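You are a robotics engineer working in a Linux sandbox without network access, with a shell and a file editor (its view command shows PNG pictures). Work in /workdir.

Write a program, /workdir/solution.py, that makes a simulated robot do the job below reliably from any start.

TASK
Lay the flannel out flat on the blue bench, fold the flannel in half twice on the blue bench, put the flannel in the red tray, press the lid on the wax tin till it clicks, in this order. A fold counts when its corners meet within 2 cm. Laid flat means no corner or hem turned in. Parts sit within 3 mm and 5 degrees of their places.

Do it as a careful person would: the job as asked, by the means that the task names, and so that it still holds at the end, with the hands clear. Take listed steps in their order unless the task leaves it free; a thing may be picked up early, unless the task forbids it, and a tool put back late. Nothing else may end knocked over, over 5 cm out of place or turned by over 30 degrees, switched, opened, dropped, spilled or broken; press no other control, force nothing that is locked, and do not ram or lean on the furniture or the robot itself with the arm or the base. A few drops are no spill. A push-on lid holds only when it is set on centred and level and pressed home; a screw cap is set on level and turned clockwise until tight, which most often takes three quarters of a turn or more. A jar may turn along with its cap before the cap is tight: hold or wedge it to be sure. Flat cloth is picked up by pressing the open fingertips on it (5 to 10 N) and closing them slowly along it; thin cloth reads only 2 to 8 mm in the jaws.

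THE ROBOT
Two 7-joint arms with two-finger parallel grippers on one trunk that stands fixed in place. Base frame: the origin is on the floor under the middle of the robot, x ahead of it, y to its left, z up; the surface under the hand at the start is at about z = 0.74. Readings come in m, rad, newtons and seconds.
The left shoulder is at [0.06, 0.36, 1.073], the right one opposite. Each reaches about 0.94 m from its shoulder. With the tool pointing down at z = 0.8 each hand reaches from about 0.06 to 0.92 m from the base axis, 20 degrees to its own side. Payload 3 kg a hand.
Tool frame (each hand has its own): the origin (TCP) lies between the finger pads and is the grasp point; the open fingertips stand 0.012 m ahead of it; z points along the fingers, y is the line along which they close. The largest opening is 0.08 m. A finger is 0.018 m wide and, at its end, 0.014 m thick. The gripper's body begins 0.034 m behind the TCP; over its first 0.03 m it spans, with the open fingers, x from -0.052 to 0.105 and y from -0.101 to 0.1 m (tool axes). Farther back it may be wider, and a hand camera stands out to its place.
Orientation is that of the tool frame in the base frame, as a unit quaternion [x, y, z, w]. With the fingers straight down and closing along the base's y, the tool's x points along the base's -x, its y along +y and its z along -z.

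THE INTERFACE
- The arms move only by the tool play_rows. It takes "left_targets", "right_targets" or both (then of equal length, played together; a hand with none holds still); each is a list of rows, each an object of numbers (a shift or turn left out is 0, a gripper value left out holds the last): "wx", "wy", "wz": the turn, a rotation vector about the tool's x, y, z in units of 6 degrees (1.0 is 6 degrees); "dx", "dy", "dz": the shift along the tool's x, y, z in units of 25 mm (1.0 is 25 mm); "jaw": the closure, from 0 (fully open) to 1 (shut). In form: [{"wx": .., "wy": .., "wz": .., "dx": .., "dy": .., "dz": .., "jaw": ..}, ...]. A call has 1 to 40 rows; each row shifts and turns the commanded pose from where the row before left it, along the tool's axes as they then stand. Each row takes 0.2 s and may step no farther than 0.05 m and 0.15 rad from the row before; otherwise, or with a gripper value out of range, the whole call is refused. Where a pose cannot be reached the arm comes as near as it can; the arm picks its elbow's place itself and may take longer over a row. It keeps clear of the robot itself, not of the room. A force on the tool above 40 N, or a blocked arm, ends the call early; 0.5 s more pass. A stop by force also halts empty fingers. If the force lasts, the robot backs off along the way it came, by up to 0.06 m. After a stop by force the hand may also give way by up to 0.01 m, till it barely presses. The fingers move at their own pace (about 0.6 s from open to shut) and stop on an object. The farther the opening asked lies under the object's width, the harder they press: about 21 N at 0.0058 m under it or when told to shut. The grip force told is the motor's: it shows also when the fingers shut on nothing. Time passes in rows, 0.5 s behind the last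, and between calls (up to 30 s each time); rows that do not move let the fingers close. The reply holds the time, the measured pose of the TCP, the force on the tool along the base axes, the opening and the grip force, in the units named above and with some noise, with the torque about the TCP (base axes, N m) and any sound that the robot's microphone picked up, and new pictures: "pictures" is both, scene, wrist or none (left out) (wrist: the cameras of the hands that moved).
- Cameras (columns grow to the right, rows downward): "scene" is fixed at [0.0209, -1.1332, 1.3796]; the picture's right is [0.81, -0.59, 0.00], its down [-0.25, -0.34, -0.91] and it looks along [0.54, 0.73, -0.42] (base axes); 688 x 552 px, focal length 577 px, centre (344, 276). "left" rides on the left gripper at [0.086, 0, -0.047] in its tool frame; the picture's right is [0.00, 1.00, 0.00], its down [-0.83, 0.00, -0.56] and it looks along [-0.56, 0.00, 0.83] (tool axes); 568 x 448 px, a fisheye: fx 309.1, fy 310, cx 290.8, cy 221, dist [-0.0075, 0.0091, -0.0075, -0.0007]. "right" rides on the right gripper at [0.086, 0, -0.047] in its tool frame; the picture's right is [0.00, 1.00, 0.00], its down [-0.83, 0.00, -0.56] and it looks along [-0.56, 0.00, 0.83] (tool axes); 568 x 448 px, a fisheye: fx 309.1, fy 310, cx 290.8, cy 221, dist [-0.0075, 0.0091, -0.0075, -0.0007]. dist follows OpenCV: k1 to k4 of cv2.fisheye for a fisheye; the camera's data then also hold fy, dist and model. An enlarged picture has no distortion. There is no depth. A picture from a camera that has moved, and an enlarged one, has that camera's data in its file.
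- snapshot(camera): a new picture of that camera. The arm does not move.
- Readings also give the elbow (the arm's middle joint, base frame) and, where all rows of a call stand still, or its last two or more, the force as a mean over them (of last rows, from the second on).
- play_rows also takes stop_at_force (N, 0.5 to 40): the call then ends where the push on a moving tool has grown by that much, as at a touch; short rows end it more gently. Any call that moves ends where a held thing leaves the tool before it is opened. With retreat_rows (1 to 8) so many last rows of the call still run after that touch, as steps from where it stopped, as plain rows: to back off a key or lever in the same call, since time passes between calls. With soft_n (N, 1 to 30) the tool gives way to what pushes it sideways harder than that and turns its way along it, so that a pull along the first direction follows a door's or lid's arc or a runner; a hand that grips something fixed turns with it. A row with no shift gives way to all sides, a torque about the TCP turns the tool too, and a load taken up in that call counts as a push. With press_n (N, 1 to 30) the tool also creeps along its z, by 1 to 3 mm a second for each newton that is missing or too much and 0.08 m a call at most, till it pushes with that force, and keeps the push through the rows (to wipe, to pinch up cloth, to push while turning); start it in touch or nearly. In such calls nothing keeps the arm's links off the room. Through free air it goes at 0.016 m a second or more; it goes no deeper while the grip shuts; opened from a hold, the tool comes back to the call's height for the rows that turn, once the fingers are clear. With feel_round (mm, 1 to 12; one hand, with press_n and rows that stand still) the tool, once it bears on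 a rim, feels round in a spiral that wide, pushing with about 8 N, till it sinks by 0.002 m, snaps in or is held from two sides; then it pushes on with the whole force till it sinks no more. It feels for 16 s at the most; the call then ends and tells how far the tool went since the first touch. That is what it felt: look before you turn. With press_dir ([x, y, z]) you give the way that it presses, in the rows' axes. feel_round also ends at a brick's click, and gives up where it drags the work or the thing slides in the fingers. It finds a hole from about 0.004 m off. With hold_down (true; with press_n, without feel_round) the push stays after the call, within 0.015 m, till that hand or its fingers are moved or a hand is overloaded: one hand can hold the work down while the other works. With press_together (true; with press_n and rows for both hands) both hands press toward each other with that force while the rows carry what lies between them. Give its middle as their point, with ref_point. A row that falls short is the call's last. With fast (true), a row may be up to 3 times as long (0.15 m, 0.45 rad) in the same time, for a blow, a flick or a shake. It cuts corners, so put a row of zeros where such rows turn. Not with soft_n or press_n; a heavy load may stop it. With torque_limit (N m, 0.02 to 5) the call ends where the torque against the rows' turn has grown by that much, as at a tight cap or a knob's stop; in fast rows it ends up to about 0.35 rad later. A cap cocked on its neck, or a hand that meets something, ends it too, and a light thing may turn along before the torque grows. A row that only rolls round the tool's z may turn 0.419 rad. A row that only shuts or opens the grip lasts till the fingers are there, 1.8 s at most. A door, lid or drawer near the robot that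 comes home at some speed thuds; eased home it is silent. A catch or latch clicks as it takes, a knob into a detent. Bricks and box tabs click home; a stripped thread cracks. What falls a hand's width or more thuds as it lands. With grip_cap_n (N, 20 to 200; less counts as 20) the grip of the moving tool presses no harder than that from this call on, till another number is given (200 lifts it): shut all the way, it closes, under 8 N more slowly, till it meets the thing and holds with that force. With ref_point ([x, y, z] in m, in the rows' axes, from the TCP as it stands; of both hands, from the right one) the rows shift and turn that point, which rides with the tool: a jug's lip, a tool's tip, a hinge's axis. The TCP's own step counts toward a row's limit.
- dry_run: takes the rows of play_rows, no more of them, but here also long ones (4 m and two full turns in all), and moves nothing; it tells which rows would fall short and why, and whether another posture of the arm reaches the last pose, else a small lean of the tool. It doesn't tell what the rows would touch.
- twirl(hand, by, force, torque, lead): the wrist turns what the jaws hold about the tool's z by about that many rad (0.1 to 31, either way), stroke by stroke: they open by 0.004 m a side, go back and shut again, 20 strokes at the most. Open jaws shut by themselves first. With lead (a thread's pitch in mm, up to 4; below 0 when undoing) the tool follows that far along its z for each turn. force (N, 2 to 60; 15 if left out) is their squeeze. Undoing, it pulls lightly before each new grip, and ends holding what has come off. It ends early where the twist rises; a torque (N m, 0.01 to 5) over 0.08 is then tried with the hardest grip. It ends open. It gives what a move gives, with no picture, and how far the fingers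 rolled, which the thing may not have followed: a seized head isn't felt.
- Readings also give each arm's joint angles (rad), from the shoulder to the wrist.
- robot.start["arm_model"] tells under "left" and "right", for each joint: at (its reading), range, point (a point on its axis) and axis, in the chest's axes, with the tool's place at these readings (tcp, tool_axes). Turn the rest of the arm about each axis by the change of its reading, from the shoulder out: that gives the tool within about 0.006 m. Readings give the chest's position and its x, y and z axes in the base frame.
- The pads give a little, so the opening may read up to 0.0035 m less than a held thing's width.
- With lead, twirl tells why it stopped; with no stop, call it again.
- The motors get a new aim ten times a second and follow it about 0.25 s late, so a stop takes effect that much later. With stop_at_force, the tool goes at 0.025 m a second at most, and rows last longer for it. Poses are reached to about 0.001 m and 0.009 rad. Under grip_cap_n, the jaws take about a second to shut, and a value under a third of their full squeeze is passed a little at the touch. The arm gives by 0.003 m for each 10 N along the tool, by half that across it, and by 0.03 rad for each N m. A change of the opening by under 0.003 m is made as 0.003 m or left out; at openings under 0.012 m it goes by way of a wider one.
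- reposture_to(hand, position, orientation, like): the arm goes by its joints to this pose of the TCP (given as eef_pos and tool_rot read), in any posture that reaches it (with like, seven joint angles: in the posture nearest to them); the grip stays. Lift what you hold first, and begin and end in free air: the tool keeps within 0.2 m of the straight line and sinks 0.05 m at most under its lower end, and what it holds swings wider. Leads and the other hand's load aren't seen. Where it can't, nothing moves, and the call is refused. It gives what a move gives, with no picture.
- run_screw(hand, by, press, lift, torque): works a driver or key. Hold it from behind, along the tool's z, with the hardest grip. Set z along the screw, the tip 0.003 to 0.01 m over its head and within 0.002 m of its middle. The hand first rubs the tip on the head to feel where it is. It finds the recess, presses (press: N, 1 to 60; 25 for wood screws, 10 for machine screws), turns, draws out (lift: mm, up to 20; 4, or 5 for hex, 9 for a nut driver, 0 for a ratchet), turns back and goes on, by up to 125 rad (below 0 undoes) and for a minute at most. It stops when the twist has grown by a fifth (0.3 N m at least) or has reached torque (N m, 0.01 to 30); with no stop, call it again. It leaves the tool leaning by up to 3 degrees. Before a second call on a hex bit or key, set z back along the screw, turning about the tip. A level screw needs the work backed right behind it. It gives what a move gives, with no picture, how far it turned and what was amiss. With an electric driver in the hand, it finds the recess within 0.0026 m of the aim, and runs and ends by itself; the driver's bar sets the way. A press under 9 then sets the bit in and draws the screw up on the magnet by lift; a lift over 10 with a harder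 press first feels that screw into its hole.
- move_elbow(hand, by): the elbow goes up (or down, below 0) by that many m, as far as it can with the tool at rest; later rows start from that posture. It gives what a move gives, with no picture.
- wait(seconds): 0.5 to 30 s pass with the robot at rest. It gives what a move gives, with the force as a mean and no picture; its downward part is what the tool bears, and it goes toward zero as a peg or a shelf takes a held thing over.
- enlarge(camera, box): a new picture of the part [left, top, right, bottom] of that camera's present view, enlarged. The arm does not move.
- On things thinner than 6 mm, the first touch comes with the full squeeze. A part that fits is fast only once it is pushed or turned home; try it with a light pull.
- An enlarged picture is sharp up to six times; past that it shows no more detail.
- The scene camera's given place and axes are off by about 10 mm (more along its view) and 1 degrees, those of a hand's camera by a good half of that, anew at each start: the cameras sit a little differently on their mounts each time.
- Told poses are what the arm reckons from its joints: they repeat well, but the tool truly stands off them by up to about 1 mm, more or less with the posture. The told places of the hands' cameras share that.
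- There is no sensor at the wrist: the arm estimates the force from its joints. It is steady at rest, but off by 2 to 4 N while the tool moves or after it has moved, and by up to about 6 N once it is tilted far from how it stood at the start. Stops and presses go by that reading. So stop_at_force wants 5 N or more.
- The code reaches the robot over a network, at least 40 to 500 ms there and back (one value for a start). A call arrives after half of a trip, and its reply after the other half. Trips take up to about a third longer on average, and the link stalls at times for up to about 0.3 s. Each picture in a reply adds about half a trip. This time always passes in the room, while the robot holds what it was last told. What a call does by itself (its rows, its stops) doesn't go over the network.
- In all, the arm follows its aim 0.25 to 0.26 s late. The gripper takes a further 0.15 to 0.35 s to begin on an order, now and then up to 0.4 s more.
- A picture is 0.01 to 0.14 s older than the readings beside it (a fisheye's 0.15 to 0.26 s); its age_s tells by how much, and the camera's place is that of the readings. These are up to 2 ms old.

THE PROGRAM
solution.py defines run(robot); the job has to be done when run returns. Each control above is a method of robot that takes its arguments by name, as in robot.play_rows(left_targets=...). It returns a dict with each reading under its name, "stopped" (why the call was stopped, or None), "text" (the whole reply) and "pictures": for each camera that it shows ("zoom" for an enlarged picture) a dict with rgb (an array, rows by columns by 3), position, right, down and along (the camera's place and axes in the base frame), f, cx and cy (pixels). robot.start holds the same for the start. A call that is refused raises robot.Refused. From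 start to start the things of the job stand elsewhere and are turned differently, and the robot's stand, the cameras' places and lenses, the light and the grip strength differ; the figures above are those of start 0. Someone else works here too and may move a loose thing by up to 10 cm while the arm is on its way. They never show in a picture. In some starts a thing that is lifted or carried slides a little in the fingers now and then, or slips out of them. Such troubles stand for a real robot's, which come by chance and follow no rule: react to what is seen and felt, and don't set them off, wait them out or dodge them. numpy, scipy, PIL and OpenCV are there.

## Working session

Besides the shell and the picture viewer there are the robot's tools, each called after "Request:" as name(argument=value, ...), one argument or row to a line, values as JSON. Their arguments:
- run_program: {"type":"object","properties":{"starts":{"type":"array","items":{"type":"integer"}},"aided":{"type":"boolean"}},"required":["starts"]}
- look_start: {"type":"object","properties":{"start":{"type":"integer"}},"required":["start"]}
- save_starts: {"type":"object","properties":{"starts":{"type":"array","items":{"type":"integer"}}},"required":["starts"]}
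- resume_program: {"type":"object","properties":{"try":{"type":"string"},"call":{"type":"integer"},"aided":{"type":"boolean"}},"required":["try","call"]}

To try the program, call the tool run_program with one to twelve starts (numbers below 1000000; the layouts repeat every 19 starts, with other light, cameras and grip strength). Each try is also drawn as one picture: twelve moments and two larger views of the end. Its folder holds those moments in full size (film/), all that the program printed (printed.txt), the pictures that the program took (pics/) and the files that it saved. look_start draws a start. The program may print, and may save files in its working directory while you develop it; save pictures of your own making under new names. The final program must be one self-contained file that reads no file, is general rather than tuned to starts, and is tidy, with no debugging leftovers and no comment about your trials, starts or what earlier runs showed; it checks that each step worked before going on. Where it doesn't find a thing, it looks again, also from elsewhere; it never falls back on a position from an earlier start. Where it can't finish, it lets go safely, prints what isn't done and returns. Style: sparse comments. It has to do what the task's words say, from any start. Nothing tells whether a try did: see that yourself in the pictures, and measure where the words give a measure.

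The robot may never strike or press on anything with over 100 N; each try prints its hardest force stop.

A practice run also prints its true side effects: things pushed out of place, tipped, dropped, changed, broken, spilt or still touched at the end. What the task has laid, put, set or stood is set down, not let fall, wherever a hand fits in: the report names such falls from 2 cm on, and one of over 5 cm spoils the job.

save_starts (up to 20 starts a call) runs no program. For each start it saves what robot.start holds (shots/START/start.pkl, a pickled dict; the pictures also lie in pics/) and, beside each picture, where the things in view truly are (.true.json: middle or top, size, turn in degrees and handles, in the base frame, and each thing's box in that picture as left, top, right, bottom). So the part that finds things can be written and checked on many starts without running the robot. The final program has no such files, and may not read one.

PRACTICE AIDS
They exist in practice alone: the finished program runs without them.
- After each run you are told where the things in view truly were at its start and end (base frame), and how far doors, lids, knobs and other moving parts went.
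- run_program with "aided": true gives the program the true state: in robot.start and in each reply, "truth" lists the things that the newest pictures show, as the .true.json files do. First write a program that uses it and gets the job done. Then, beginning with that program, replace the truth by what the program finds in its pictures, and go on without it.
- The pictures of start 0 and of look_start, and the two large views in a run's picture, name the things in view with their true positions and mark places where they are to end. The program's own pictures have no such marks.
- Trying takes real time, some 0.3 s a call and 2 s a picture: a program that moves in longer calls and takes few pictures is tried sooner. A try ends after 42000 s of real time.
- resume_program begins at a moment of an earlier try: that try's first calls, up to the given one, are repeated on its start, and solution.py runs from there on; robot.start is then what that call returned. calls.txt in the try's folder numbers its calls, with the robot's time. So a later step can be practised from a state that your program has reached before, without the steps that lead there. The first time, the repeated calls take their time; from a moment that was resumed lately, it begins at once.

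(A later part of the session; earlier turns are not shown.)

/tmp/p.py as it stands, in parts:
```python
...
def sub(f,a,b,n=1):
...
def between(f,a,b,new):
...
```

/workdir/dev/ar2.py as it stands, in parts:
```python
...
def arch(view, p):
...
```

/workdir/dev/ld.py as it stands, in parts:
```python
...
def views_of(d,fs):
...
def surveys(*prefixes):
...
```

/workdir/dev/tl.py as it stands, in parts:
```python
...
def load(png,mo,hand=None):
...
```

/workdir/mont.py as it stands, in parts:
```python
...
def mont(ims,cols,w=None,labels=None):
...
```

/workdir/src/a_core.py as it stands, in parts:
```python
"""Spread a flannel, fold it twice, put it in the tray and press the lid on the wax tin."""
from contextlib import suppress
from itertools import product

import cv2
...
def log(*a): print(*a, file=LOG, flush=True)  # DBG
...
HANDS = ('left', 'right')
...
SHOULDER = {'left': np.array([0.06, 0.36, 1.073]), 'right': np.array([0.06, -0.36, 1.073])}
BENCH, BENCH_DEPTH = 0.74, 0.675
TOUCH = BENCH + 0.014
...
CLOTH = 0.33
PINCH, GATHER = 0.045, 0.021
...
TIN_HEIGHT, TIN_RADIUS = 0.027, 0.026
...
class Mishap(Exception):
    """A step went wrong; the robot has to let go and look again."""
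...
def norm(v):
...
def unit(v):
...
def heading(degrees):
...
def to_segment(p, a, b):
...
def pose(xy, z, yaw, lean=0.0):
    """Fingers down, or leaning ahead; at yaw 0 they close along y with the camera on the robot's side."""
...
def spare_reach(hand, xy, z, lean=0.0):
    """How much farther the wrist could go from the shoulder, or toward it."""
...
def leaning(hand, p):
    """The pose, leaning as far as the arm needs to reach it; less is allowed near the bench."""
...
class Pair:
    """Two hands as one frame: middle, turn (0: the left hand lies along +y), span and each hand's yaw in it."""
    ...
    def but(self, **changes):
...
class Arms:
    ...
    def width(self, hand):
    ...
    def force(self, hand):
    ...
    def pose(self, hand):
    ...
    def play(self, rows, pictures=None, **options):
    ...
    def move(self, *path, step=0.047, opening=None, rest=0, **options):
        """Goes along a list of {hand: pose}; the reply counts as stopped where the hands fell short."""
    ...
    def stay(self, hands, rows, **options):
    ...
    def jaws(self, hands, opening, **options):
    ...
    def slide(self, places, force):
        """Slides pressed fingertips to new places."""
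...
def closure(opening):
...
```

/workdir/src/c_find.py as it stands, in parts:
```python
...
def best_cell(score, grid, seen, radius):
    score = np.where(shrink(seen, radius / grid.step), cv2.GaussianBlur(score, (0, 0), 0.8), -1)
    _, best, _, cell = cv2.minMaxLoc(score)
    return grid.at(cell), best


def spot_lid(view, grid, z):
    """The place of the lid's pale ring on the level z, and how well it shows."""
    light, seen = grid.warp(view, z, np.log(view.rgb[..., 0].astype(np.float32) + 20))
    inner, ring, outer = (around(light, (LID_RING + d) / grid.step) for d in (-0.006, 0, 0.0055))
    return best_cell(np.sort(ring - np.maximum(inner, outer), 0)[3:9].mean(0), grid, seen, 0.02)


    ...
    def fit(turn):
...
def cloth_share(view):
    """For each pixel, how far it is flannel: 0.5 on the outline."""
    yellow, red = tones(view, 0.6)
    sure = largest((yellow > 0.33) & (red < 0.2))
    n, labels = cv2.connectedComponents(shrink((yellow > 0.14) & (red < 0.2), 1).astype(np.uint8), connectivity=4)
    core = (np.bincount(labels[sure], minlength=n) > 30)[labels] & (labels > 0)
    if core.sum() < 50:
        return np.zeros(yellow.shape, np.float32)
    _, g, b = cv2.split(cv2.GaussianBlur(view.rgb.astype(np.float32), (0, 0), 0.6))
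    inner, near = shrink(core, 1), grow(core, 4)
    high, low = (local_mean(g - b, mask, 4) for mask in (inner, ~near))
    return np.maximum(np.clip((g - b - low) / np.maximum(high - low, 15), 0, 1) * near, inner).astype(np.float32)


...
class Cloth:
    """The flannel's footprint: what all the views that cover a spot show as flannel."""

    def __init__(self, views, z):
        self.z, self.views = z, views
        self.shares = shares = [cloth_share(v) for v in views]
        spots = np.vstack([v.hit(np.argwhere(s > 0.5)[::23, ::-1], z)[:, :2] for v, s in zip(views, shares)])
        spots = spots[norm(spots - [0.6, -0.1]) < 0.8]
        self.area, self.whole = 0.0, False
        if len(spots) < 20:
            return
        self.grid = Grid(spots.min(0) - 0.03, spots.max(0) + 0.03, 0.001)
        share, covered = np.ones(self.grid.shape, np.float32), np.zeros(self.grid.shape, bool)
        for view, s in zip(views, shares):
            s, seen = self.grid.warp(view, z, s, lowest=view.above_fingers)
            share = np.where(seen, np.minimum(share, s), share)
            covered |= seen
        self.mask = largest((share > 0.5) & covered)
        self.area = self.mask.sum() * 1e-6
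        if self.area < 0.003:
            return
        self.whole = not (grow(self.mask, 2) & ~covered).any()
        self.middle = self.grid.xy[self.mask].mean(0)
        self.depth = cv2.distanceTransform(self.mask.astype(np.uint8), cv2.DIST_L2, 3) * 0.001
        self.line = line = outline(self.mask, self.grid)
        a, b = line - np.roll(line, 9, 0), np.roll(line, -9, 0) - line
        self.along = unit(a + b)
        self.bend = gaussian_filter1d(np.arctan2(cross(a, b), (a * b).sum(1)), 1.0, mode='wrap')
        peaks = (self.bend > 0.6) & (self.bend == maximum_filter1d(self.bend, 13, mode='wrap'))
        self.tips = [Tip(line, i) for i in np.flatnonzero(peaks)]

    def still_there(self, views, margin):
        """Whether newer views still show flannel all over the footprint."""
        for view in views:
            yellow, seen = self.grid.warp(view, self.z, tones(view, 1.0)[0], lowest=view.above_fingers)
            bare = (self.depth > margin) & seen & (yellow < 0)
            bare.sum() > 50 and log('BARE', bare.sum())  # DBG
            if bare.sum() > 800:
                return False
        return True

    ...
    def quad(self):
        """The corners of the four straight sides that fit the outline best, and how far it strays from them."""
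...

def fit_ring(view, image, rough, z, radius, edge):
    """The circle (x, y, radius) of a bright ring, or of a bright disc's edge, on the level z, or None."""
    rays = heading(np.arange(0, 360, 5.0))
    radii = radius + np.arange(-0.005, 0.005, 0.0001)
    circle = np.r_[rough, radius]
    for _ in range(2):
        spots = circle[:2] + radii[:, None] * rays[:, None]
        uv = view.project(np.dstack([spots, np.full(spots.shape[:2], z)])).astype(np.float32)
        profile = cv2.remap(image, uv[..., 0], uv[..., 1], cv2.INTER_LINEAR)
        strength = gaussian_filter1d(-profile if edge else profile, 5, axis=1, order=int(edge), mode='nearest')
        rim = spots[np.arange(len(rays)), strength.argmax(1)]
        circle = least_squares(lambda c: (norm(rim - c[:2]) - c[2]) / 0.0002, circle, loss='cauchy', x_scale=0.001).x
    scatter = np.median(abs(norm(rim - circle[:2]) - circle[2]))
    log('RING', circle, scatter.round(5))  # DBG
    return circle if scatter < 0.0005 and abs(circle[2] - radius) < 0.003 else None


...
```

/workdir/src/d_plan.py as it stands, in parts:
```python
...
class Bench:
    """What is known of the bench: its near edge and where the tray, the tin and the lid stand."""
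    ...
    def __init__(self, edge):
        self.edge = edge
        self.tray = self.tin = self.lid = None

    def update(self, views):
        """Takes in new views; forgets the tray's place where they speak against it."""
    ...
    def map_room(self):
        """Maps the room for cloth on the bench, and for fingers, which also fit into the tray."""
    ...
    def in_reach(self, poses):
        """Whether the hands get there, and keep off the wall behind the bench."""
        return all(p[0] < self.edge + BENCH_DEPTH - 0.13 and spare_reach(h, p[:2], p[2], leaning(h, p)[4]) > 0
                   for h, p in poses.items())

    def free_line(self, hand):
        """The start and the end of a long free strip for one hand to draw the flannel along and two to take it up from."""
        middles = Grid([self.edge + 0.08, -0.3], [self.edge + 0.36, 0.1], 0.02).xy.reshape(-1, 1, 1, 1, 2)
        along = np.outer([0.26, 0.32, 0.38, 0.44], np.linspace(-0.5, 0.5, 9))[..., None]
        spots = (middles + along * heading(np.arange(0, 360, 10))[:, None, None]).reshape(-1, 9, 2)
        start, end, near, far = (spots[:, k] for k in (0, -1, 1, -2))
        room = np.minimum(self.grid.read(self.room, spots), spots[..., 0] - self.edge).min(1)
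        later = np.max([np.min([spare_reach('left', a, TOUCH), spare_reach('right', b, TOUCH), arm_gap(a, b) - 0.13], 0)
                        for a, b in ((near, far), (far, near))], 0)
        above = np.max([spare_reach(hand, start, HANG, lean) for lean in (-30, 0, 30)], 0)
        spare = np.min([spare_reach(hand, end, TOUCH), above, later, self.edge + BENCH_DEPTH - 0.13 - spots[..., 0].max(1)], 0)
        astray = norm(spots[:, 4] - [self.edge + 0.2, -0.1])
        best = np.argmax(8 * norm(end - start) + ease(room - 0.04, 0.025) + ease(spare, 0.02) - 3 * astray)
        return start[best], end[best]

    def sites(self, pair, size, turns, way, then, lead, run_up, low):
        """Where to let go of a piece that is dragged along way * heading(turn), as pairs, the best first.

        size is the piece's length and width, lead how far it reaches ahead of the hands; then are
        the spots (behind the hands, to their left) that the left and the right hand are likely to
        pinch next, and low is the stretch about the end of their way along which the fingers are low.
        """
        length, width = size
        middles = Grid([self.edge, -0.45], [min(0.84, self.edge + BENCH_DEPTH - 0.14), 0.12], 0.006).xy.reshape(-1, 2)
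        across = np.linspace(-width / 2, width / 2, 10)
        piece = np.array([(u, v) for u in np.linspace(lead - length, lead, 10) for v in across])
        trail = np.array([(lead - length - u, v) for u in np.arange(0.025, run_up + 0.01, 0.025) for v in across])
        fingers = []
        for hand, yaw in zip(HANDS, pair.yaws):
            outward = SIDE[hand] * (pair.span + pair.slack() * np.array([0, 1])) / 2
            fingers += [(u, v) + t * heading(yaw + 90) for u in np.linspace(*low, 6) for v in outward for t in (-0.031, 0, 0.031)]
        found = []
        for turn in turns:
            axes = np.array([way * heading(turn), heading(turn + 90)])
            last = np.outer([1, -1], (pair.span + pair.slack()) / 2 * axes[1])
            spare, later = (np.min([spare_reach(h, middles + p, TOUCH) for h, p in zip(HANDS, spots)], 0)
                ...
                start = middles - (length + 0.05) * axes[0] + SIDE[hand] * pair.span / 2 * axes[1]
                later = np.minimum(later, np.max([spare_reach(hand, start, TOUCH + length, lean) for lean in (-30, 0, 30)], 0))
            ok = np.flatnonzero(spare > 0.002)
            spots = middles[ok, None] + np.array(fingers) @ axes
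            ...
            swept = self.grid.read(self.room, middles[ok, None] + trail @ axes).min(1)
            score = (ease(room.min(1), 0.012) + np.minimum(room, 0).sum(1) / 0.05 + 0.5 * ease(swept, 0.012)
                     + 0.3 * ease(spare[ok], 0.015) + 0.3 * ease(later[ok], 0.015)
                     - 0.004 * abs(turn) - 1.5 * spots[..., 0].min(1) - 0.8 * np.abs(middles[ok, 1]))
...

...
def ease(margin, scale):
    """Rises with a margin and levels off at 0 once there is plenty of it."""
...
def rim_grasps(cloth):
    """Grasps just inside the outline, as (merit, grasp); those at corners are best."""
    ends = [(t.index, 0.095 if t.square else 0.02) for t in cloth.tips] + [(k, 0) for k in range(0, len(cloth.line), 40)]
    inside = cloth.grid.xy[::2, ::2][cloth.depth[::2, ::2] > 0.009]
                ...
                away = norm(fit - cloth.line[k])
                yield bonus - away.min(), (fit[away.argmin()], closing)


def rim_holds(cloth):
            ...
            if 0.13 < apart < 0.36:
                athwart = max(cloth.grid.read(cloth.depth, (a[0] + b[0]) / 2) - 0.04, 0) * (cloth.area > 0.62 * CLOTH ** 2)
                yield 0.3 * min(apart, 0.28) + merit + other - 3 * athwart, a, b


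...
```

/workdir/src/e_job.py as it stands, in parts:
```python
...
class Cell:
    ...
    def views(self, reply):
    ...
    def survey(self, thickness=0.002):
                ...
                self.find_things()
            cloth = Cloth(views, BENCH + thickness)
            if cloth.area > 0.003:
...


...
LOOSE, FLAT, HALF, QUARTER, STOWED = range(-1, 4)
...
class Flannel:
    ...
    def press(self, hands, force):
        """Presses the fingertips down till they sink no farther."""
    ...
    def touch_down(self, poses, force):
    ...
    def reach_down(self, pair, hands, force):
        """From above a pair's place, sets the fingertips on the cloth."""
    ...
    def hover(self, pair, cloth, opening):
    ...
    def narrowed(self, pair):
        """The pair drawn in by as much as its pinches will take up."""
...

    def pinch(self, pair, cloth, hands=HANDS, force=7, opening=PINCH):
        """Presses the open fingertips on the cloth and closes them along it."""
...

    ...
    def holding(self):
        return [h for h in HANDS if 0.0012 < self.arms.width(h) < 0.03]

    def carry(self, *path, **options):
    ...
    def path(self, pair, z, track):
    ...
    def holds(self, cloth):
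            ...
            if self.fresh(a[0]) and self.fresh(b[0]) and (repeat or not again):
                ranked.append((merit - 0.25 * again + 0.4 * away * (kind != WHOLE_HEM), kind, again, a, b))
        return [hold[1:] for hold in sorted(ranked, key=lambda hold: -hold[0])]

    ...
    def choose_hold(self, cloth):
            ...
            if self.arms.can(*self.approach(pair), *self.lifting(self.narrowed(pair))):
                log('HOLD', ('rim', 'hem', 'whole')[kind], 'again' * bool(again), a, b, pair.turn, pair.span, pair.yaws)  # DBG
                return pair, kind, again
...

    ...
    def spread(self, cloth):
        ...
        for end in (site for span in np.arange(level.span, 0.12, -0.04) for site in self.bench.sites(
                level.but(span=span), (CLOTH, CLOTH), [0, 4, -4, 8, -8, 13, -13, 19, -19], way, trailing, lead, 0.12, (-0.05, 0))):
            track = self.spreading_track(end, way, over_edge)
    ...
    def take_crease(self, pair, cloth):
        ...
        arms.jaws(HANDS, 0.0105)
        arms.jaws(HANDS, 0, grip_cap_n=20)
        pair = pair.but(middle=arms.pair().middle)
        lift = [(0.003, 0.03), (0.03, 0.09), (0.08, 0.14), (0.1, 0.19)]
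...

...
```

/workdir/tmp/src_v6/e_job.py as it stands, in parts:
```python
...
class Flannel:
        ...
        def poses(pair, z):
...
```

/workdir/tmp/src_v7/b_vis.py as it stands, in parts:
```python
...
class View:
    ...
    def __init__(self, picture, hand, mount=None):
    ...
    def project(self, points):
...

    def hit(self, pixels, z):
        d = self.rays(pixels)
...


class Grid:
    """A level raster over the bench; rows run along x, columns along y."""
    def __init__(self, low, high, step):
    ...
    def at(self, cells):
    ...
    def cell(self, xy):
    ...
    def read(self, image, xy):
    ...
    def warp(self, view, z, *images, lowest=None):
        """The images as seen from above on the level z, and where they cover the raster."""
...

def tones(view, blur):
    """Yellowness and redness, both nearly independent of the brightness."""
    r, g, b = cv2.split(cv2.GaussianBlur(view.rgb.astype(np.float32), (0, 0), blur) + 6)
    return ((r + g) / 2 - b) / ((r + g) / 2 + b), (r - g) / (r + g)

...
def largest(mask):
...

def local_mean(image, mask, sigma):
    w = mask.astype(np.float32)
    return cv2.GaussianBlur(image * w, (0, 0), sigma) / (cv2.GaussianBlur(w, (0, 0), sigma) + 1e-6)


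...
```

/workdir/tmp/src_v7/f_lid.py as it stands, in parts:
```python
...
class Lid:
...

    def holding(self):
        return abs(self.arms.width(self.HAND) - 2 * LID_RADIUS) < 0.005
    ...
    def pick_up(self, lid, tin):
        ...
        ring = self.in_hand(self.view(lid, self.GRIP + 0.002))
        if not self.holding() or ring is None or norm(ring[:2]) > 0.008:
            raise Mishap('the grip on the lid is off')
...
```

View /workdir/tmp/m.png

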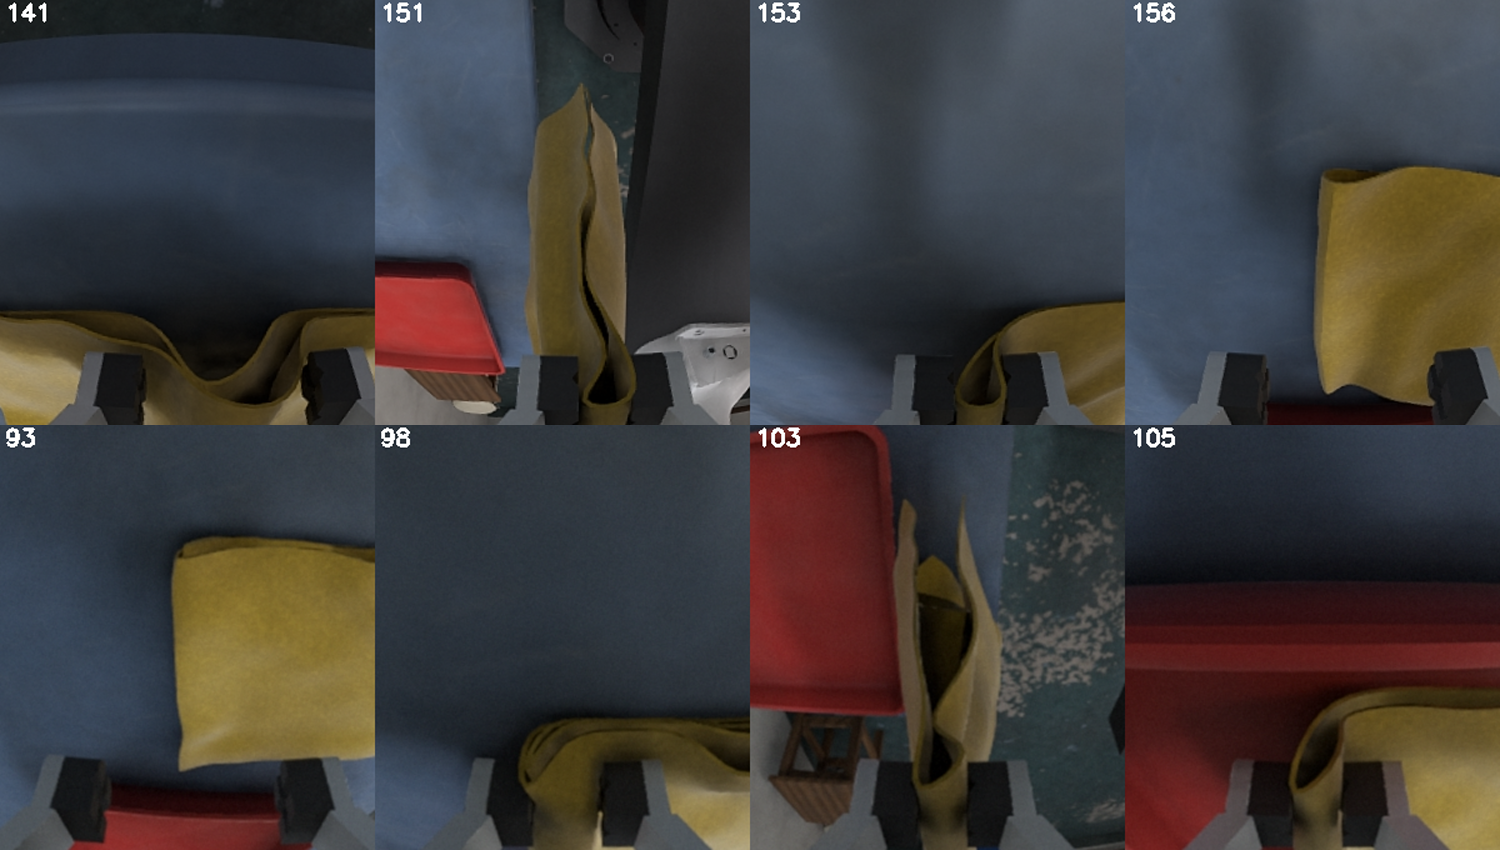

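```bash
cd /workdir; cp -r src tmp/src_v8; cat /tmp/p.py; ls dev; cat dev/build.sh; cat dev/m1.py; tail -30 dev/$(ls -t dev | grep -E '^r[0-9]+\.py' | head -1); grep -n 'FIRST' -B12 -A3 runs/046_start93/log.txt | grep -E '^[0-9]+.(#|FIRST)' | cut -c1-60 | head -14; sed -n 215,222p runs/046_start93/calls.txt | cut -c1-100
```

```text
import re
def sub(f,a,b,n=1):
    s=open(f).read(); assert s.count(a)>=1,(f,a); assert n!=1 or s.count(a)==1,(f,a,s.count(a)); open(f,'w').write(s.replace(a,b))
def between(f,a,b,new):
    s=open(f).read(); i=s.index(a); j=s.index(b,i); open(f,'w').write(s[:i]+new+s[j:])
A,C,D,E='src/a_core.py','src/c_find.py','src/d_plan.py','src/e_job.py'
ag.py
ar.py
ar2.py
at.py
build.sh
cal.py
cal.sh
cc.py
cl.py
co.py
col.py
cor.py
cu.py
dm.py
ds.py
e1.py
e2.py
e3.py
e4.py
e5.py
ed.py
ex.py
f1.py
f2.py
fa.py
fake.py
fakebot.py
fb.py
fk.sh
fk2.py
fl.py
fp.py
fs.py
hold.py
hs.py
k1.py
k2.py
l1.py
lay.py
ld.py
lg.sh
li.py
lib0.py
log.txt
m1.py
m2.py
me.py
mk.py
p1.py
p2.py
pm.py
pp.py
pq.py
q1.py
r1.py
r2.py
r3.py
rs.py
s1.py
sh.py
show.py
sp.py
st.py
st2.py
st3.py
states.pkl
t1.py
t2.py
t3.py
t4.py
t5.py
t6.py
t7.py
t8.py
t9.py
tl.py
tr.py
tv.py
v1.py
v2.py
v3.py
vis.py
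vw.py
which.py
x1.py
x2.py
x3.py
x4.py
x5.py
x6.py
x7.py
xl.py
zc.py
#!/bin/bash
cd /workdir; F=""; for n in "$@"; do F="$F dev/$n.py"; done; cat src/[a-g]_*.py $F > solution.py; python3 -m py_compile solution.py && wc -l solution.py
_step = Flannel.step
def _limited(self, cloth, corners):
    if self.arms.state['t'] > (580 if self.stage == LOOSE else 680):
        self.draw(cloth)
        raise GiveUp('out of practice time')
    _step(self, cloth, corners)
Flannel.step = _limited
    at = lambda d, z: end.but(middle=end.middle + d * ahead).at(TOUCH + z)
    f.carry(*arms.pair().sweep(end.but(middle=end.middle - 0.235 * ahead), TOUCH + 0.21, TOUCH + 0.21), rest=2); snap(arms, 'hang', end)
    f.carry(at(-0.235, 0.04), step=0.035)
    f.carry(at(-0.2, 0.025), at(-0.16, low), at(0, low), step=0.02); snap(arms, 'laid', end)
    arms.jaws_beside(HANDS, 0.035, -ahead)
    arms.move(at(0.016, 0.045), step=0.015); snap(arms, 'free', end)
    arms.jaws(HANDS, 0)
    arms.move(at(0.002, 0.03), at(0.012, 0.014), step=0.006)
    arms.move(at(0.017, 0.004), step=0.005, stop_at_force=9)
    f.press(HANDS, 10); snap(arms, 'iron', end)
    arms.move(at(0.017, 0.05), step=0.015)
    cell.spot = end.middle - ahead * CLOTH / 4
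    cloth = cell.survey(0.008); f.draw(cloth); print('accepted', folded(cloth, 2) is not None); snap(arms, 'end', end)
    print([l[:100] for l in open('log.txt') if l.startswith('SHAPE')][-1])


def seat_pinch(cell, f, arms, up=0.055, astride=0.015, play=0.0105):
    cloth = cell.survey(0.006)
    pair, track = f.plan_fold(cloth, folded(cloth, 1))
    first, second = sorted(HANDS, key=lambda h: -pair.at(0)[h][:2] @ f.crease)
    f.pinch(pair, cloth, [first], 8)
    arms.move({second: pair.at(TOUCH + astride)[second], first: pair.at(TOUCH + 0.04)[first]})
    arms.move({first: pair.at(TOUCH + up)[first]}, step=0.02)
    arms.play({second: [dict(jaw=closure(o)) for o in (0.038, 0.031, 0.024, 0.017, play, play, play)]}, grip_cap_n=200); snap(arms, 'near')
    arms.move({first: pair.at(TOUCH + 0.012)[first], second: pair.at(TOUCH + 0.01)[second]}, step=0.02)
    arms.move(pair.at(TOUCH + 0.003), step=0.005, stop_at_force=9); snap(arms, 'down')
    f.press([second], 6)
    arms.jaws([second], 0, grip_cap_n=20); snap(arms, 'shut')
    arms.move(pair.at(TOUCH + 0.06))
    return pair, track
434-#212 play_rows t=501.0 real=10.5 stop=None l:[   0.4827 
436-#213 play_rows t=502.5 real=4.0 stop=None l:[   0.4818  
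437-#214 play_rows t=503.8 real=16.1 stop=None l:[   0.482  
438-#215 play_rows t=505.0 real=24.2 stop=None l:[   0.4819 
440-#216 play_rows t=505.9 real=18.5 stop=None l:[   0.4819 
443-#217 play_rows t=510.2 real=77.1 stop=None l:[   0.4823 
445-#218 play_rows t=511.0 real=16.0 stop=None l:[   0.4812 
446:FIRST 0.0032 0.0025
447-#219 play_rows t=512.1 real=16.3 stop=None l:[   0.4821 
448-#220 play_rows t=513.0 real=15.6 stop=None l:[   0.482  
449-#221 play_rows t=513.8 real=13.8 stop=None l:[   0.4819 
560-#276 play_rows t=626.2 real=9.6 stop=None l:[   0.4842  
562-#277 play_rows t=627.7 real=3.6 stop=None l:[   0.4854  
563-#278 play_rows t=628.9 real=7.2 stop=None l:[   0.4841  
215 505.0 s play_rows
216 505.9 s play_rows
217 510.2 s play_rows
218 511.0 s play_rows
219 512.1 s play_rows
220 513.0 s play_rows
221 513.8 s play_rows
222 517.9 s play_rows
```

```bash
cd /workdir; cat > /tmp/e.py <<'E'
exec(open('/tmp/p.py').read())
B,F='src/b_vis.py','src/f_lid.py'
sub(A,"from contextlib import suppress\n","from contextlib import suppress\nfrom functools import cached_property\n")
sub(B,"""def local_mean(image, mask, sigma):
    w = mask.astype(np.float32)
    return cv2.GaussianBlur(image * w, (0, 0), sigma) / (cv2.GaussianBlur(w, (0, 0), sigma) + 1e-6)
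""","""def blur(image, sigma):
    return cv2.GaussianBlur(image.astype(np.float32), (0, 0), sigma)


def local_mean(image, mask, sigma):
    return blur(image * mask, sigma) / (blur(mask, sigma) + 1e-6)
""")
sub(B,"def tones(view, blur):","def tones(view, sigma):")
sub(B,"cv2.GaussianBlur(view.rgb.astype(np.float32), (0, 0), blur) + 6","blur(view.rgb, sigma) + 6")
sub(C,"cv2.GaussianBlur(score, (0, 0), 0.8)","blur(score, 0.8)")
sub(C,"cv2.GaussianBlur(view.rgb.astype(np.float32), (0, 0), 0.6)","blur(view.rgb, 0.6)")
sub(C,"grid, seen, 0.02)","grid, seen, 0.012)")
sub(F,"norm(ring[:2]) > 0.008","norm(ring[:2]) > 0.012")
sub(B,"""    def hit(self, pixels, z):""","""    def sample(self, image, xy, z):
        uv = self.project(np.dstack([xy, np.full(xy.shape[:2], z)])).astype(np.float32)
        return cv2.remap(image, uv[..., 0], uv[..., 1], cv2.INTER_LINEAR)

    def hit(self, pixels, z):""")
sub(C,"""        uv = view.project(np.dstack([spots, np.full(spots.shape[:2], z)])).astype(np.float32)
        profile = cv2.remap(image, uv[..., 0], uv[..., 1], cv2.INTER_LINEAR)
""","""        profile = view.sample(image, spots, z)
""")
# the wax is no flannel
sub(C,"def __init__(self, views, z):\n        self.z, self.views","def __init__(self, views, z, tin=None):\n        self.z, self.views")
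sub(C,"""        self.mask = largest((share > 0.5) & covered)
""","""        if tin is not None:
            # The wax has the flannel's colour.
            tops = [v.hit(v.project([*tin, BENCH + TIN_HEIGHT]), z)[:2] for v in views]
            share[np.max([norm(self.grid.xy - top) for top in tops], 0) < TIN_RADIUS + 0.005] = 0
        self.mask = largest((share > 0.5) & covered)
""")
sub(E,"Cloth(views, BENCH + thickness)","Cloth(views, BENCH + thickness, self.bench.tin)")
sub(C,"""    def still_there(self""",'''    @cached_property
    def heights(self):
        """For each point of the outline, the height at which the textures of two views agree best."""
        grid = Grid(self.grid.low, self.grid.xy[-1, -1], 0.0015)
        lights = [np.log(v.rgb[..., :2].sum(2, dtype=np.float32) + 20) for v in self.views]
        levels, likeness = np.arange(0, 0.05, 0.00125), []
        for z in levels:
            maps = [v.sample(light, grid.xy, BENCH + z) for v, light in zip(self.views, lights)]
            a, b = (np.clip(blur(m, 0.6) - blur(m, 3), -0.02, 0.02) for m in maps)
            likeness.append(blur(a * b, 4) / np.sqrt(blur(a * a, 4) * blur(b * b, 4) + 1e-12))
        return np.minimum(grid.read(levels[np.argmax(likeness, 0)], self.line), 0.03)

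    def height_near(self, spot):
        away = norm(self.line - spot)
        return self.heights[away < away.min() + 0.025].mean()

    def still_there(self''')
sub(C,"""def fit_ring(""",'''def arch_depth(view, p):
    """How far a hem seems to draw back between the fingers, which tells how high it arches."""
    spots = p[:2] + np.arange(-0.04, 0.03, 0.001)[:, None, None] * heading(p[3]) + np.linspace(-0.045, 0.045, 31)[:, None] * heading(p[3] + 90)
    bare = 0.001 * np.cumprod(view.sample(tones(view, 1.0)[0], spots, BENCH + 0.003) < 0.2, 0).sum(0)
    log('ARCH', (40 - bare[::2] * 1e3).round().astype(int))  # DBG
    return bare[9:-9].max() - (bare[:10].min() + bare[-10:].min()) / 2


def fit_ring(''')
# holds
sub(D,"those at corners are best","best where it lies low, as a single layer does, and at corners")
sub(D,"0.095 if t.square else 0.02","0.05 if t.square else 0.02")
sub(D,"""                yield bonus - away.min(), (fit[away.argmin()], closing)""","""                spot = fit[away.argmin()]
                yield bonus - away.min() - 4 * cloth.height_near(spot), (spot, closing)""")
sub(D,"(cloth.area > 0.62 * CLOTH ** 2)\n                yield 0.3 * min(apart, 0.28) + merit + other - 3 * athwart","(cloth.area > 0.49 * CLOTH ** 2)\n                yield 0.6 * min(apart, 0.28) + merit + other - 4 * athwart")
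sub(E,"""                ranked.append((merit - 0.25 * again + 0.4""","""                # Close to a shoulder, the arm presses unsteadily.
                cramped = min(norm(grasp[0] - shoulder[:2]) for grasp in (a, b) for shoulder in SHOULDER.values()) < 0.38
                ranked.append((merit - 0.25 * again - 0.2 * cramped + 0.4""")
sub(E,"log('HOLD', ('rim', 'hem', 'whole')[kind], 'again' * bool(again), a, b, pair.turn, pair.span, pair.yaws)","log('HOLD', ('rim', 'hem', 'whole')[kind], 'again' * bool(again), a, b, pair.turn, pair.span, pair.yaws, 'h %.0f/%.0f' % tuple(1e3 * cloth.height_near(g[0]) for g in (a, b)))")
# sites
sub(D,"""                later = np.minimum(later, np.max([spare_reach(hand, start, TOUCH + length, lean) for lean in (-30, 0, 30)], 0))
""","""                above = np.max([spare_reach(hand, start, TOUCH + length, lean) for lean in (-30, 0, 30)], 0)
                later = np.min([later, above, self.far - start[:, 0]], 0)
""")
sub(D,"        self.edge = edge\n","        # The hands keep this side of far, for the wall behind the bench.\n        self.edge, self.far = edge, edge + BENCH_DEPTH - 0.13\n")
sub(D,'''        """Whether the hands get there, and keep off the wall behind the bench."""
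        return all(p[0] < self.edge + BENCH_DEPTH - 0.13 and spare_reach(h, p[:2], p[2], leaning(h, p)[4]) > 0
                   for h, p in poses.items())''','''        return all(p[0] < self.far and spare_reach(h, p[:2], p[2], leaning(h, p)[4]) > 0 for h, p in poses.items())''')
sub(D,"self.edge + BENCH_DEPTH - 0.13 - spots[..., 0].max(1)","self.far - spots[..., 0].max(1)")
sub(D,"min(0.84, self.edge + BENCH_DEPTH - 0.14)","min(0.84, self.far - 0.01)")
sub(D,"+ 0.5 * ease(swept, 0.012)\n","+ 0.5 * ease(swept, 0.012) + np.minimum(swept, 0) / 0.003\n")
sub(E,"trailing, lead, 0.12, (-0.05, 0)","trailing, lead, 0.15, (-0.05, 0)")
sub(D,"        start, end, near, far = (spots[:, k] for k in (0, -1, 1, -2))\n","        start, end = spots[:, 0], spots[:, -1]\n        near, far = (end + back * unit(start - end) for back in (0.03, 0.21))\n")
sub(D,"astray = norm(spots[:, 4] - [self.edge + 0.2, -0.1])","astray = norm((near + far) / 2 - [self.edge + 0.2, -0.08])")
sub(D,"8 * norm(end - start) + ease(room - 0.04, 0.025) + ease(spare, 0.02) - 3 * astray","5 * norm(end - start) + ease(room - 0.04, 0.025) + ease(spare, 0.02) - 5 * astray")
# pinching
between(E,"    def pinch(self, pair, cloth","    def holding(self)",'''    def shut_along(self, hands, force):
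        """Closes the pressed fingertips slowly along the cloth; returns the hands that stay empty."""
        arms = self.arms
        for _ in range(3):
            if min(arms.force(h)[2] for h in hands) < force / 2:
                self.press(hands, force)
            steps = int(max(map(arms.width, hands)) / 0.007)
            rows = {h: [dict(jaw=closure(o * (o > 0.016))) for o in np.linspace(arms.width(h), 0, steps + 2)[1:]] for h in hands}
            if not arms.play(rows, grip_cap_n=20)['stopped']:
                break
        return [h for h in hands if h not in self.holding()]

    def pinch(self, pair, cloth, hands=HANDS, force=7, opening=PINCH):
        """Presses the open fingertips on the cloth and takes it up; returns the pair at which they hold it."""
        arms, spots = self.arms, pair.at(0)
        self.hover(pair, cloth, opening)
        self.reach_down(pair, hands, force)
        if len(hands) == 2:
            pair = self.narrowed(pair)
            arms.slide(pair.at(0), force)
        empty = self.shut_along(hands, force)
        # A miss may have shifted the cloth, so a middle line is not pinched again blindly.
        for _ in range(2):
            if empty and self.stage == LOOSE:
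                log('AGAIN', empty)  # DBG
                arms.move({h: pair.at(TOUCH + 0.015)[h] for h in empty})
                arms.jaws(empty, opening)
                self.touch_down({h: pair.at(TOUCH)[h] for h in empty}, force + 2)
                empty = self.shut_along(empty, force + 2)
        self.pinched = len(empty) < len(hands)
        arms.move({h: pair.at(TOUCH + 0.025)[h] for h in hands})
        empty = [h for h in hands if h not in self.holding()]
        if empty:
            self.missed += [spots[h][:2] for h in empty]
            raise Mishap('a pinch has missed')
        return pair

    def grip_crease(self, hands):
        self.arms.jaws(hands, 0, grip_cap_n=20)

    def pinch_layers(self, pair, cloth):
        """One hand lifts the crease, which raises an arch in both open hems; the other takes that arch."""
        arms = self.arms
        first, second = sorted(HANDS, key=lambda h: -pair.at(0)[h][:2] @ self.crease)

        def heights(*z):
            give = max(z[0] ** 2 - 0.06 ** 2, 0) / 0.4
            spans = pair.but(span=pair.span - 2 * give), pair
            return {h: p.at(TOUCH + z)[h] for h, p, z in zip((first, second), spans, z)}

        self.hem_hand = second
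        self.pinch(pair, cloth, [first], 8)
        log('FIRST', arms.width(first), self.one_layer)  # DBG
        arms.move(heights(0.04, 0.015))
        for z in (0.055, 0.07, 0.085, 0.1):
            arms.move(heights(z, 0.015), step=0.02)
            view, = self.cell.views(arms.stay([second], 1, pictures='wrist'))
            if arch_depth(view, arms.pose(second)) > 0.022:
                break
        arms.play({second: [dict(jaw=closure(o)) for o in (0.038, 0.031, 0.024, 0.017, 0.0105, 0.0105, 0.0105)]}, grip_cap_n=200)
        # Pressing down with the jaws not quite shut seats the outer layer on the inner one.
        arms.move(heights(0.012, 0.01), step=0.02)
        arms.move(heights(0.003, 0.003), step=0.005, stop_at_force=9)
        self.press([second], 6)
        self.grip_crease([second])
        self.carry(heights(0.06, 0.06))
        log('LAYERS', first, arms.width(first), arms.width(second), self.one_layer)  # DBG
        if arms.width(second) < 1.3 * self.one_layer:
            raise Mishap('the lower layer has stayed behind')

''')
sub(E,"0.0012 < self.arms.width(h) < 0.03]","0.0012 < self.arms.width(h) < 0.015]")
sub(E,"        arms.jaws(HANDS, 0, grip_cap_n=20)\n","        self.grip_crease(HANDS)\n")
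E
python3 /tmp/e.py; cat > dev/t1.py <<'E'
from ld import *
for d,st,call,area,fs,true in surveys('046_start94'):
    tin=pickle.load(open(d+'/cal.pkl','rb'))[4]; vs=views_of(d,fs)
    if call<270:
        a,b=Cloth(vs,BENCH+.002),Cloth(vs,BENCH+.002,tin); print(call,'%.4f %.4f'%(a.quad()[1],b.quad()[1]),end=' | ')
print()
for d in sorted(glob.glob('/workdir/runs/046*'))+sorted(glob.glob('/workdir/runs/045*')):
    if not os.path.exists(d+'/cal.pkl'): continue
    _,_,edge,tray,tin,lid=pickle.load(open(d+'/cal.pkl','rb'))
    if edge<.25: continue
    b=Bench(edge); b.tray,b.tin,b.lid=tray,tin,lid; b.map_room()
    o=[np.r_[b.free_line(h)].round(2) for h in HANDS]
    p=Pair([.5,0],0,.245,[-90,90]); tr=[(CLOTH-.045,s*.13) for s in (1,-1)]
    s=[b.sites(p,(CLOTH,CLOTH),[0,4,-4,8,-8,13,-13,19,-19],w,tr,.033,.15,(-.05,0))[0] for w in (1,-1)]
    f=b.sites(p.but(span=.306),(CLOTH/2,CLOTH),[0,4,-4],1,[(0,0),(.141,0)],.02,.4,(-.15,.03))[0]; T=Pair.told[f.turn]
    print(int(d[-2:])%19,'%.2f'%edge,*o,*[(x.middle.round(2).tolist(),x.turn) for x in s+[f]],'%.3f %.3f'%(T[6],T[7]))
E
cd dev; python3 t1.py | sort -n -u
```

```text
0 0.26 [ 0.71  0.12  0.37 -0.16] [ 0.5  -0.4   0.42  0.04] ([0.61, -0.05], 0) ([0.35, -0.05], 0) ([0.48, -0.05], 4) 0.047 0.069
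1 0.36 [ 0.81  0.1   0.47 -0.18] [ 0.68 -0.39  0.52  0.03] ([0.71, -0.1], 0) ([0.44, -0.1], 0) ([0.55, -0.1], 0) 0.039 0.062
2 0.31 [ 0.76  0.1   0.42 -0.18] [ 0.71 -0.33  0.43  0.01] ([0.64, -0.08], 0) ([0.38, -0.08], 0) ([0.49, -0.08], 0) 0.028 0.060
3 0.41 [ 0.82  0.06  0.48 -0.22] [ 0.49 -0.43  0.64 -0.01] ([0.74, -0.13], 0) ([0.51, -0.19], 13) ([0.6, -0.14], 0) 0.039 0.062
4 0.26 [ 0.71  0.1   0.37 -0.18] [ 0.61 -0.37  0.39  0.01] ([0.59, -0.08], 0) ([0.33, -0.08], 0) ([0.45, -0.08], 0) 0.022 0.050
5 0.0356 0.0356 | 23 0.0107 0.0107 | 39 0.0119 0.0119 | 59 0.0360 0.0149 | 79 0.0252 0.0152 | 104 0.0035 0.0035 | 125 0.0237 0.0118 | 155 0.0133 0.0133 | 177 0.0034 0.0034 | 197 0.0044 0.0044 | 211 0.0167 0.0167 | 232 0.0077 0.0077 | 255 0.0045 0.0045 | 
6 0.36 [ 0.81  0.12  0.47 -0.16] [ 0.67 -0.41  0.52  0.01] ([0.68, -0.07], 0) ([0.42, -0.07], 0) ([0.53, -0.07], 0) 0.014 0.065
9 0.36 [ 0.8   0.1   0.47 -0.18] [ 0.67 -0.39  0.52  0.03] ([0.7, -0.1], 0) ([0.44, -0.1], 0) ([0.55, -0.1], 0) 0.044 0.060
12 0.36 [ 0.81  0.1   0.47 -0.18] [ 0.56 -0.42  0.56  0.02] ([0.7, -0.07], 8) ([0.43, -0.09], 4) ([0.56, -0.11], 0) 0.045 0.062
13 0.41 [ 0.77 -0.02  0.48 -0.26] [ 0.49 -0.49  0.64 -0.07] ([0.73, -0.18], 0) ([0.52, -0.25], 19) ([0.59, -0.19], 0) 0.033 0.064
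14 0.41 [ 0.49 -0.26  0.69 -0.02] [ 0.8  -0.41  0.58 -0.03] ([0.74, -0.12], 0) ([0.46, -0.12], 0) ([0.58, -0.12], 0) 0.015 0.069
16 0.31 [ 0.8   0.05  0.42 -0.17] [ 0.71 -0.37  0.43 -0.03] ([0.66, -0.14], 4) ([0.39, -0.14], 0) ([0.5, -0.15], 0) 0.039 0.060
17 0.26 [ 0.71  0.12  0.37 -0.16] [ 0.66 -0.33  0.38  0.01] ([0.61, -0.05], 0) ([0.35, -0.05], 0) ([0.47, -0.05], 4) 0.044 0.071
18 0.26 [ 0.71  0.21  0.49 -0.17] [ 0.63 -0.35  0.41  0.03] ([0.58, -0.01], 0) ([0.31, -0.01], 0) ([0.43, -0.01], 0) 0.003 0.064
```

```bash
cd /workdir; cat > /tmp/e.py <<'E'
exec(open('/tmp/p.py').read())
sub(C,"share[np.max([norm(self.grid.xy - top) for top in tops], 0) < TIN_RADIUS + 0.005] = 0","share[np.max([to_segment(self.grid.xy, tin, top) for top in tops], 0) < TIN_RADIUS + 0.003] = 0")
E
python3 /tmp/e.py; cd dev; cat > t1.py <<'E'
from ld import *
sys.path.insert(0,'/workdir'); from mont import mont
ims=[];lab=[]
for d,st,call,area,fs,true in surveys('046_start94'):
    vs=views_of(d,fs); b=Bench(.26); b.tray=pickle.load(open(d+'/cal.pkl','rb'))[3]; b.update(vs); tin=b.tin
    if call in (59,79,125,177,197,211,255):
        a,c=Cloth(vs,BENCH+.002),Cloth(vs,BENCH+.002,tin); print(call,tin,'%.4f %.4f'%(a.quad()[1],c.quad()[1]))
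        g=Grid(tin-.06,tin+.06,.0004); im=g.warp(vs[1],BENCH,vs[1].rgb)[0][...,::-1].copy()
        [cv2.circle(im,tuple(int(x) for x in g.cell(p)),1,(0,0,255)) for p in a.line]; [cv2.circle(im,tuple(int(x) for x in g.cell(p)),0,(0,0,0)) for p in c.line]; ims.append(im); lab.append(str(call))
cv2.imwrite('/workdir/tmp/m.png',mont(ims,7,260,lab))
E
python3 t1.py
```

```text
59 [ 0.374 -0.206] 0.0360 0.0112
79 [ 0.376 -0.204] 0.0252 0.0083
125 [ 0.374 -0.204] 0.0237 0.0100
177 [ 0.374 -0.204] 0.0034 0.0034
197 [ 0.376 -0.204] 0.0044 0.0045
211 [ 0.374 -0.204] 0.0167 0.0167
255 [ 0.374 -0.202] 0.0045 0.0046
```

View /workdir/tmp/m.png

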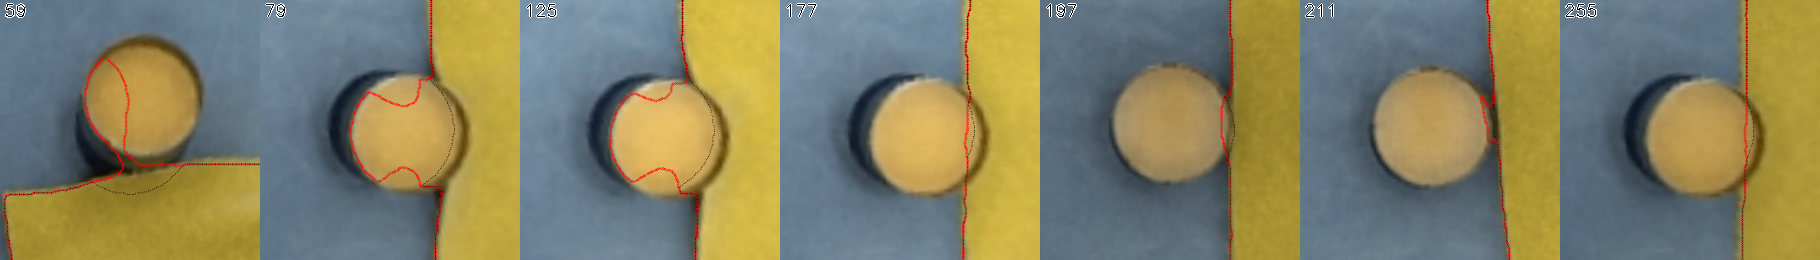

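```bash
cd /workdir; sed -i 's/TIN_RADIUS + 0.003\] = 0/TIN_RADIUS + 0.002] = 0/' src/c_find.py; head -40 dev/r3.py; grep -nE '^(STAGE|HOLD|SITE|BENCH|CAL)' runs/046_start93/log.txt | sed -n '1,2p;36,52p' | cut -c1-200; sed -n '425,433p' runs/046_start93/log.txt | cut -c1-150
```

```text
_leaning = leaning
def leaning(hand, p):
    return p if FIXED else _leaning(hand, p)
FIXED = False


def tilted(pair, z, lean):
    return {h: np.r_[p[:4], lean] for h, p in pair.at(TOUCH + z).items()}


def arch_pinch(cell, f, arms, up=0.055, astride=0.015):
    cloth = cell.survey(0.006)
    pair, track = f.plan_fold(cloth, folded(cloth, 1))
    first, second = sorted(HANDS, key=lambda h: -pair.at(0)[h][:2] @ f.crease)
    f.pinch(pair, cloth, [first], 8)
    arms.move({second: pair.at(TOUCH + astride)[second], first: pair.at(TOUCH + 0.04)[first]})
    arms.move({first: pair.at(TOUCH + up)[first]}, step=0.02)
    arms.play({second: [dict(jaw=closure(o * (o > 0.016))) for o in np.linspace(arms.width(second), 0, 8)[1:]]}, grip_cap_n=20)
    arms.move(pair.at(TOUCH + 0.06))
    return pair, track


def finish_tilt(cell, f, pair, track, lean=50, low=0.05):
    global FIXED
    arms = cell.arms
    f.carry(pair.at(TOUCH + 0.21), step=0.035)
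    f.carry(*f.path(arms.pair(), arms.height(), track[:1]), rest=3); snap(arms, 'hang')
    end, ahead = track[-1][0], unit(track[-1][0].middle - track[0][0].middle)
    FIXED = True
    prof = [(0.24, 0.148, 0), (0.2, 0.138, 0.2), (0.16, 0.122, 0.45), (0.12, 0.098, 0.7), (0.08, 0.072, 0.9), (0.04, low, 1), (0.025, low, 1)]
    f.carry(*(tilted(end.but(middle=end.middle - d * ahead), z, k * lean) for d, z, k in prof), step=0.02); snap(arms, 'laid', end)
    arms.jaws(HANDS, 0.03); snap(arms, 'open', end)
    arms.move(*(tilted(end.but(middle=end.middle - d * ahead), z, k * lean) for d, z, k in ((-0.02, low + 0.01, 1), (-0.03, 0.12, 0))), step=0.02)
    FIXED = False
    cell.spot = end.middle - ahead * CLOTH / 4
    cloth = cell.survey(0.008); f.draw(cloth); print('accepted', folded(cloth, 2) is not None); snap(arms, 'end', end)
    print([l[:100] for l in open('log.txt') if l.startswith('SHAPE')][-1])


def finish_iron(cell, f, pair, track):
5:CAL 1276 1057 array([ 0.0021,  0.0032, -0.0008, -0.0027,  0.0038,  0.0049, -0.0001, -0.0057, -0.0058,  0.0077, -0.0008, -0.002 ])
8:BENCH 0.262 (array([0.452, 0.28 ]), 0) [ 0.416 -0.296] [ 0.514 -0.376]
429:STAGE 1 call 210 area 0.51
430:SITE -0.512 [0.466 0.   ] 0 1 0.148 room 0.051 0.083 spare 0.076 0.046
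433:HOLD fold 1 [ 0.4081 -0.0584] -86.53970294053055 to [0.466 0.   ] 0
473:STAGE -1 call 232 area 0.42
475:HOLD hem  (array([0.3658, 0.0488]), array([ 0.9827, -0.1853])) (array([ 0.3755, -0.1422]), array([0.9868, 0.162 ])) 2.9059101932997464 0.19129527367217813 [-103.582    96.4189]
493:SITE -0.591 [ 0.346 -0.048] 0 -1 0.25 room 0.041 0.102 spare 0.027 0.11
515:STAGE 0 call 253 area 1.01
516:SITE -0.617 [ 0.472 -0.054] 4 1 0.305 room 0.045 0.071 spare 0.061 0.025
519:HOLD fold 0 [ 0.4753 -0.0611] -0.2834293540350359 to [ 0.472 -0.054] 4
555:STAGE 1 call 274 area 0.51
556:SITE -0.512 [0.466 0.   ] 0 1 0.148 room 0.051 0.083 spare 0.076 0.046
559:HOLD fold 1 [ 0.4103 -0.0571] -87.24348937999241 to [0.466 0.   ] 0
596:STAGE -1 call 296 area 0.41
TRAY 0.27 [0.454 0.274] 0
TRAYFIT 0.019
#210 reposture_to t=497.6 real=5.3 stop=None l:[  0.3994   0.0915   1.0804 -90.162    0.0809] F[0.8, 0.4, 2.3] w0.045 g0.0 r:[ 0.4004 -0.2083  1.0809 
SHAPE 1 off [ 0.0017  0.0013 -0.0006  0.    ] stray 0.0045 blunt 0.0051 skew 0.0025 area 0.507 [[0.311, 0.102], [0.333, -0.229], [0.499, -0.218], [0.4
STAGE 1 call 210 area 0.51
SITE -0.512 [0.466 0.   ] 0 1 0.148 room 0.051 0.083 spare 0.076 0.046
#211 dry 31 every row is in reach
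STATE 13 call 211 area 0.51 [(91, 0.9, 0.4, (331, 162)), (90, 1.4, 0.21, (163, 329)), (88, 1.5, 0.21, (329, 163)), (91, 2.4, 0.12, (162, 332))]
HOLD fold 1 [ 0.4081 -0.0584] -86.53970294053055 to [0.466 0.   ] 0
```

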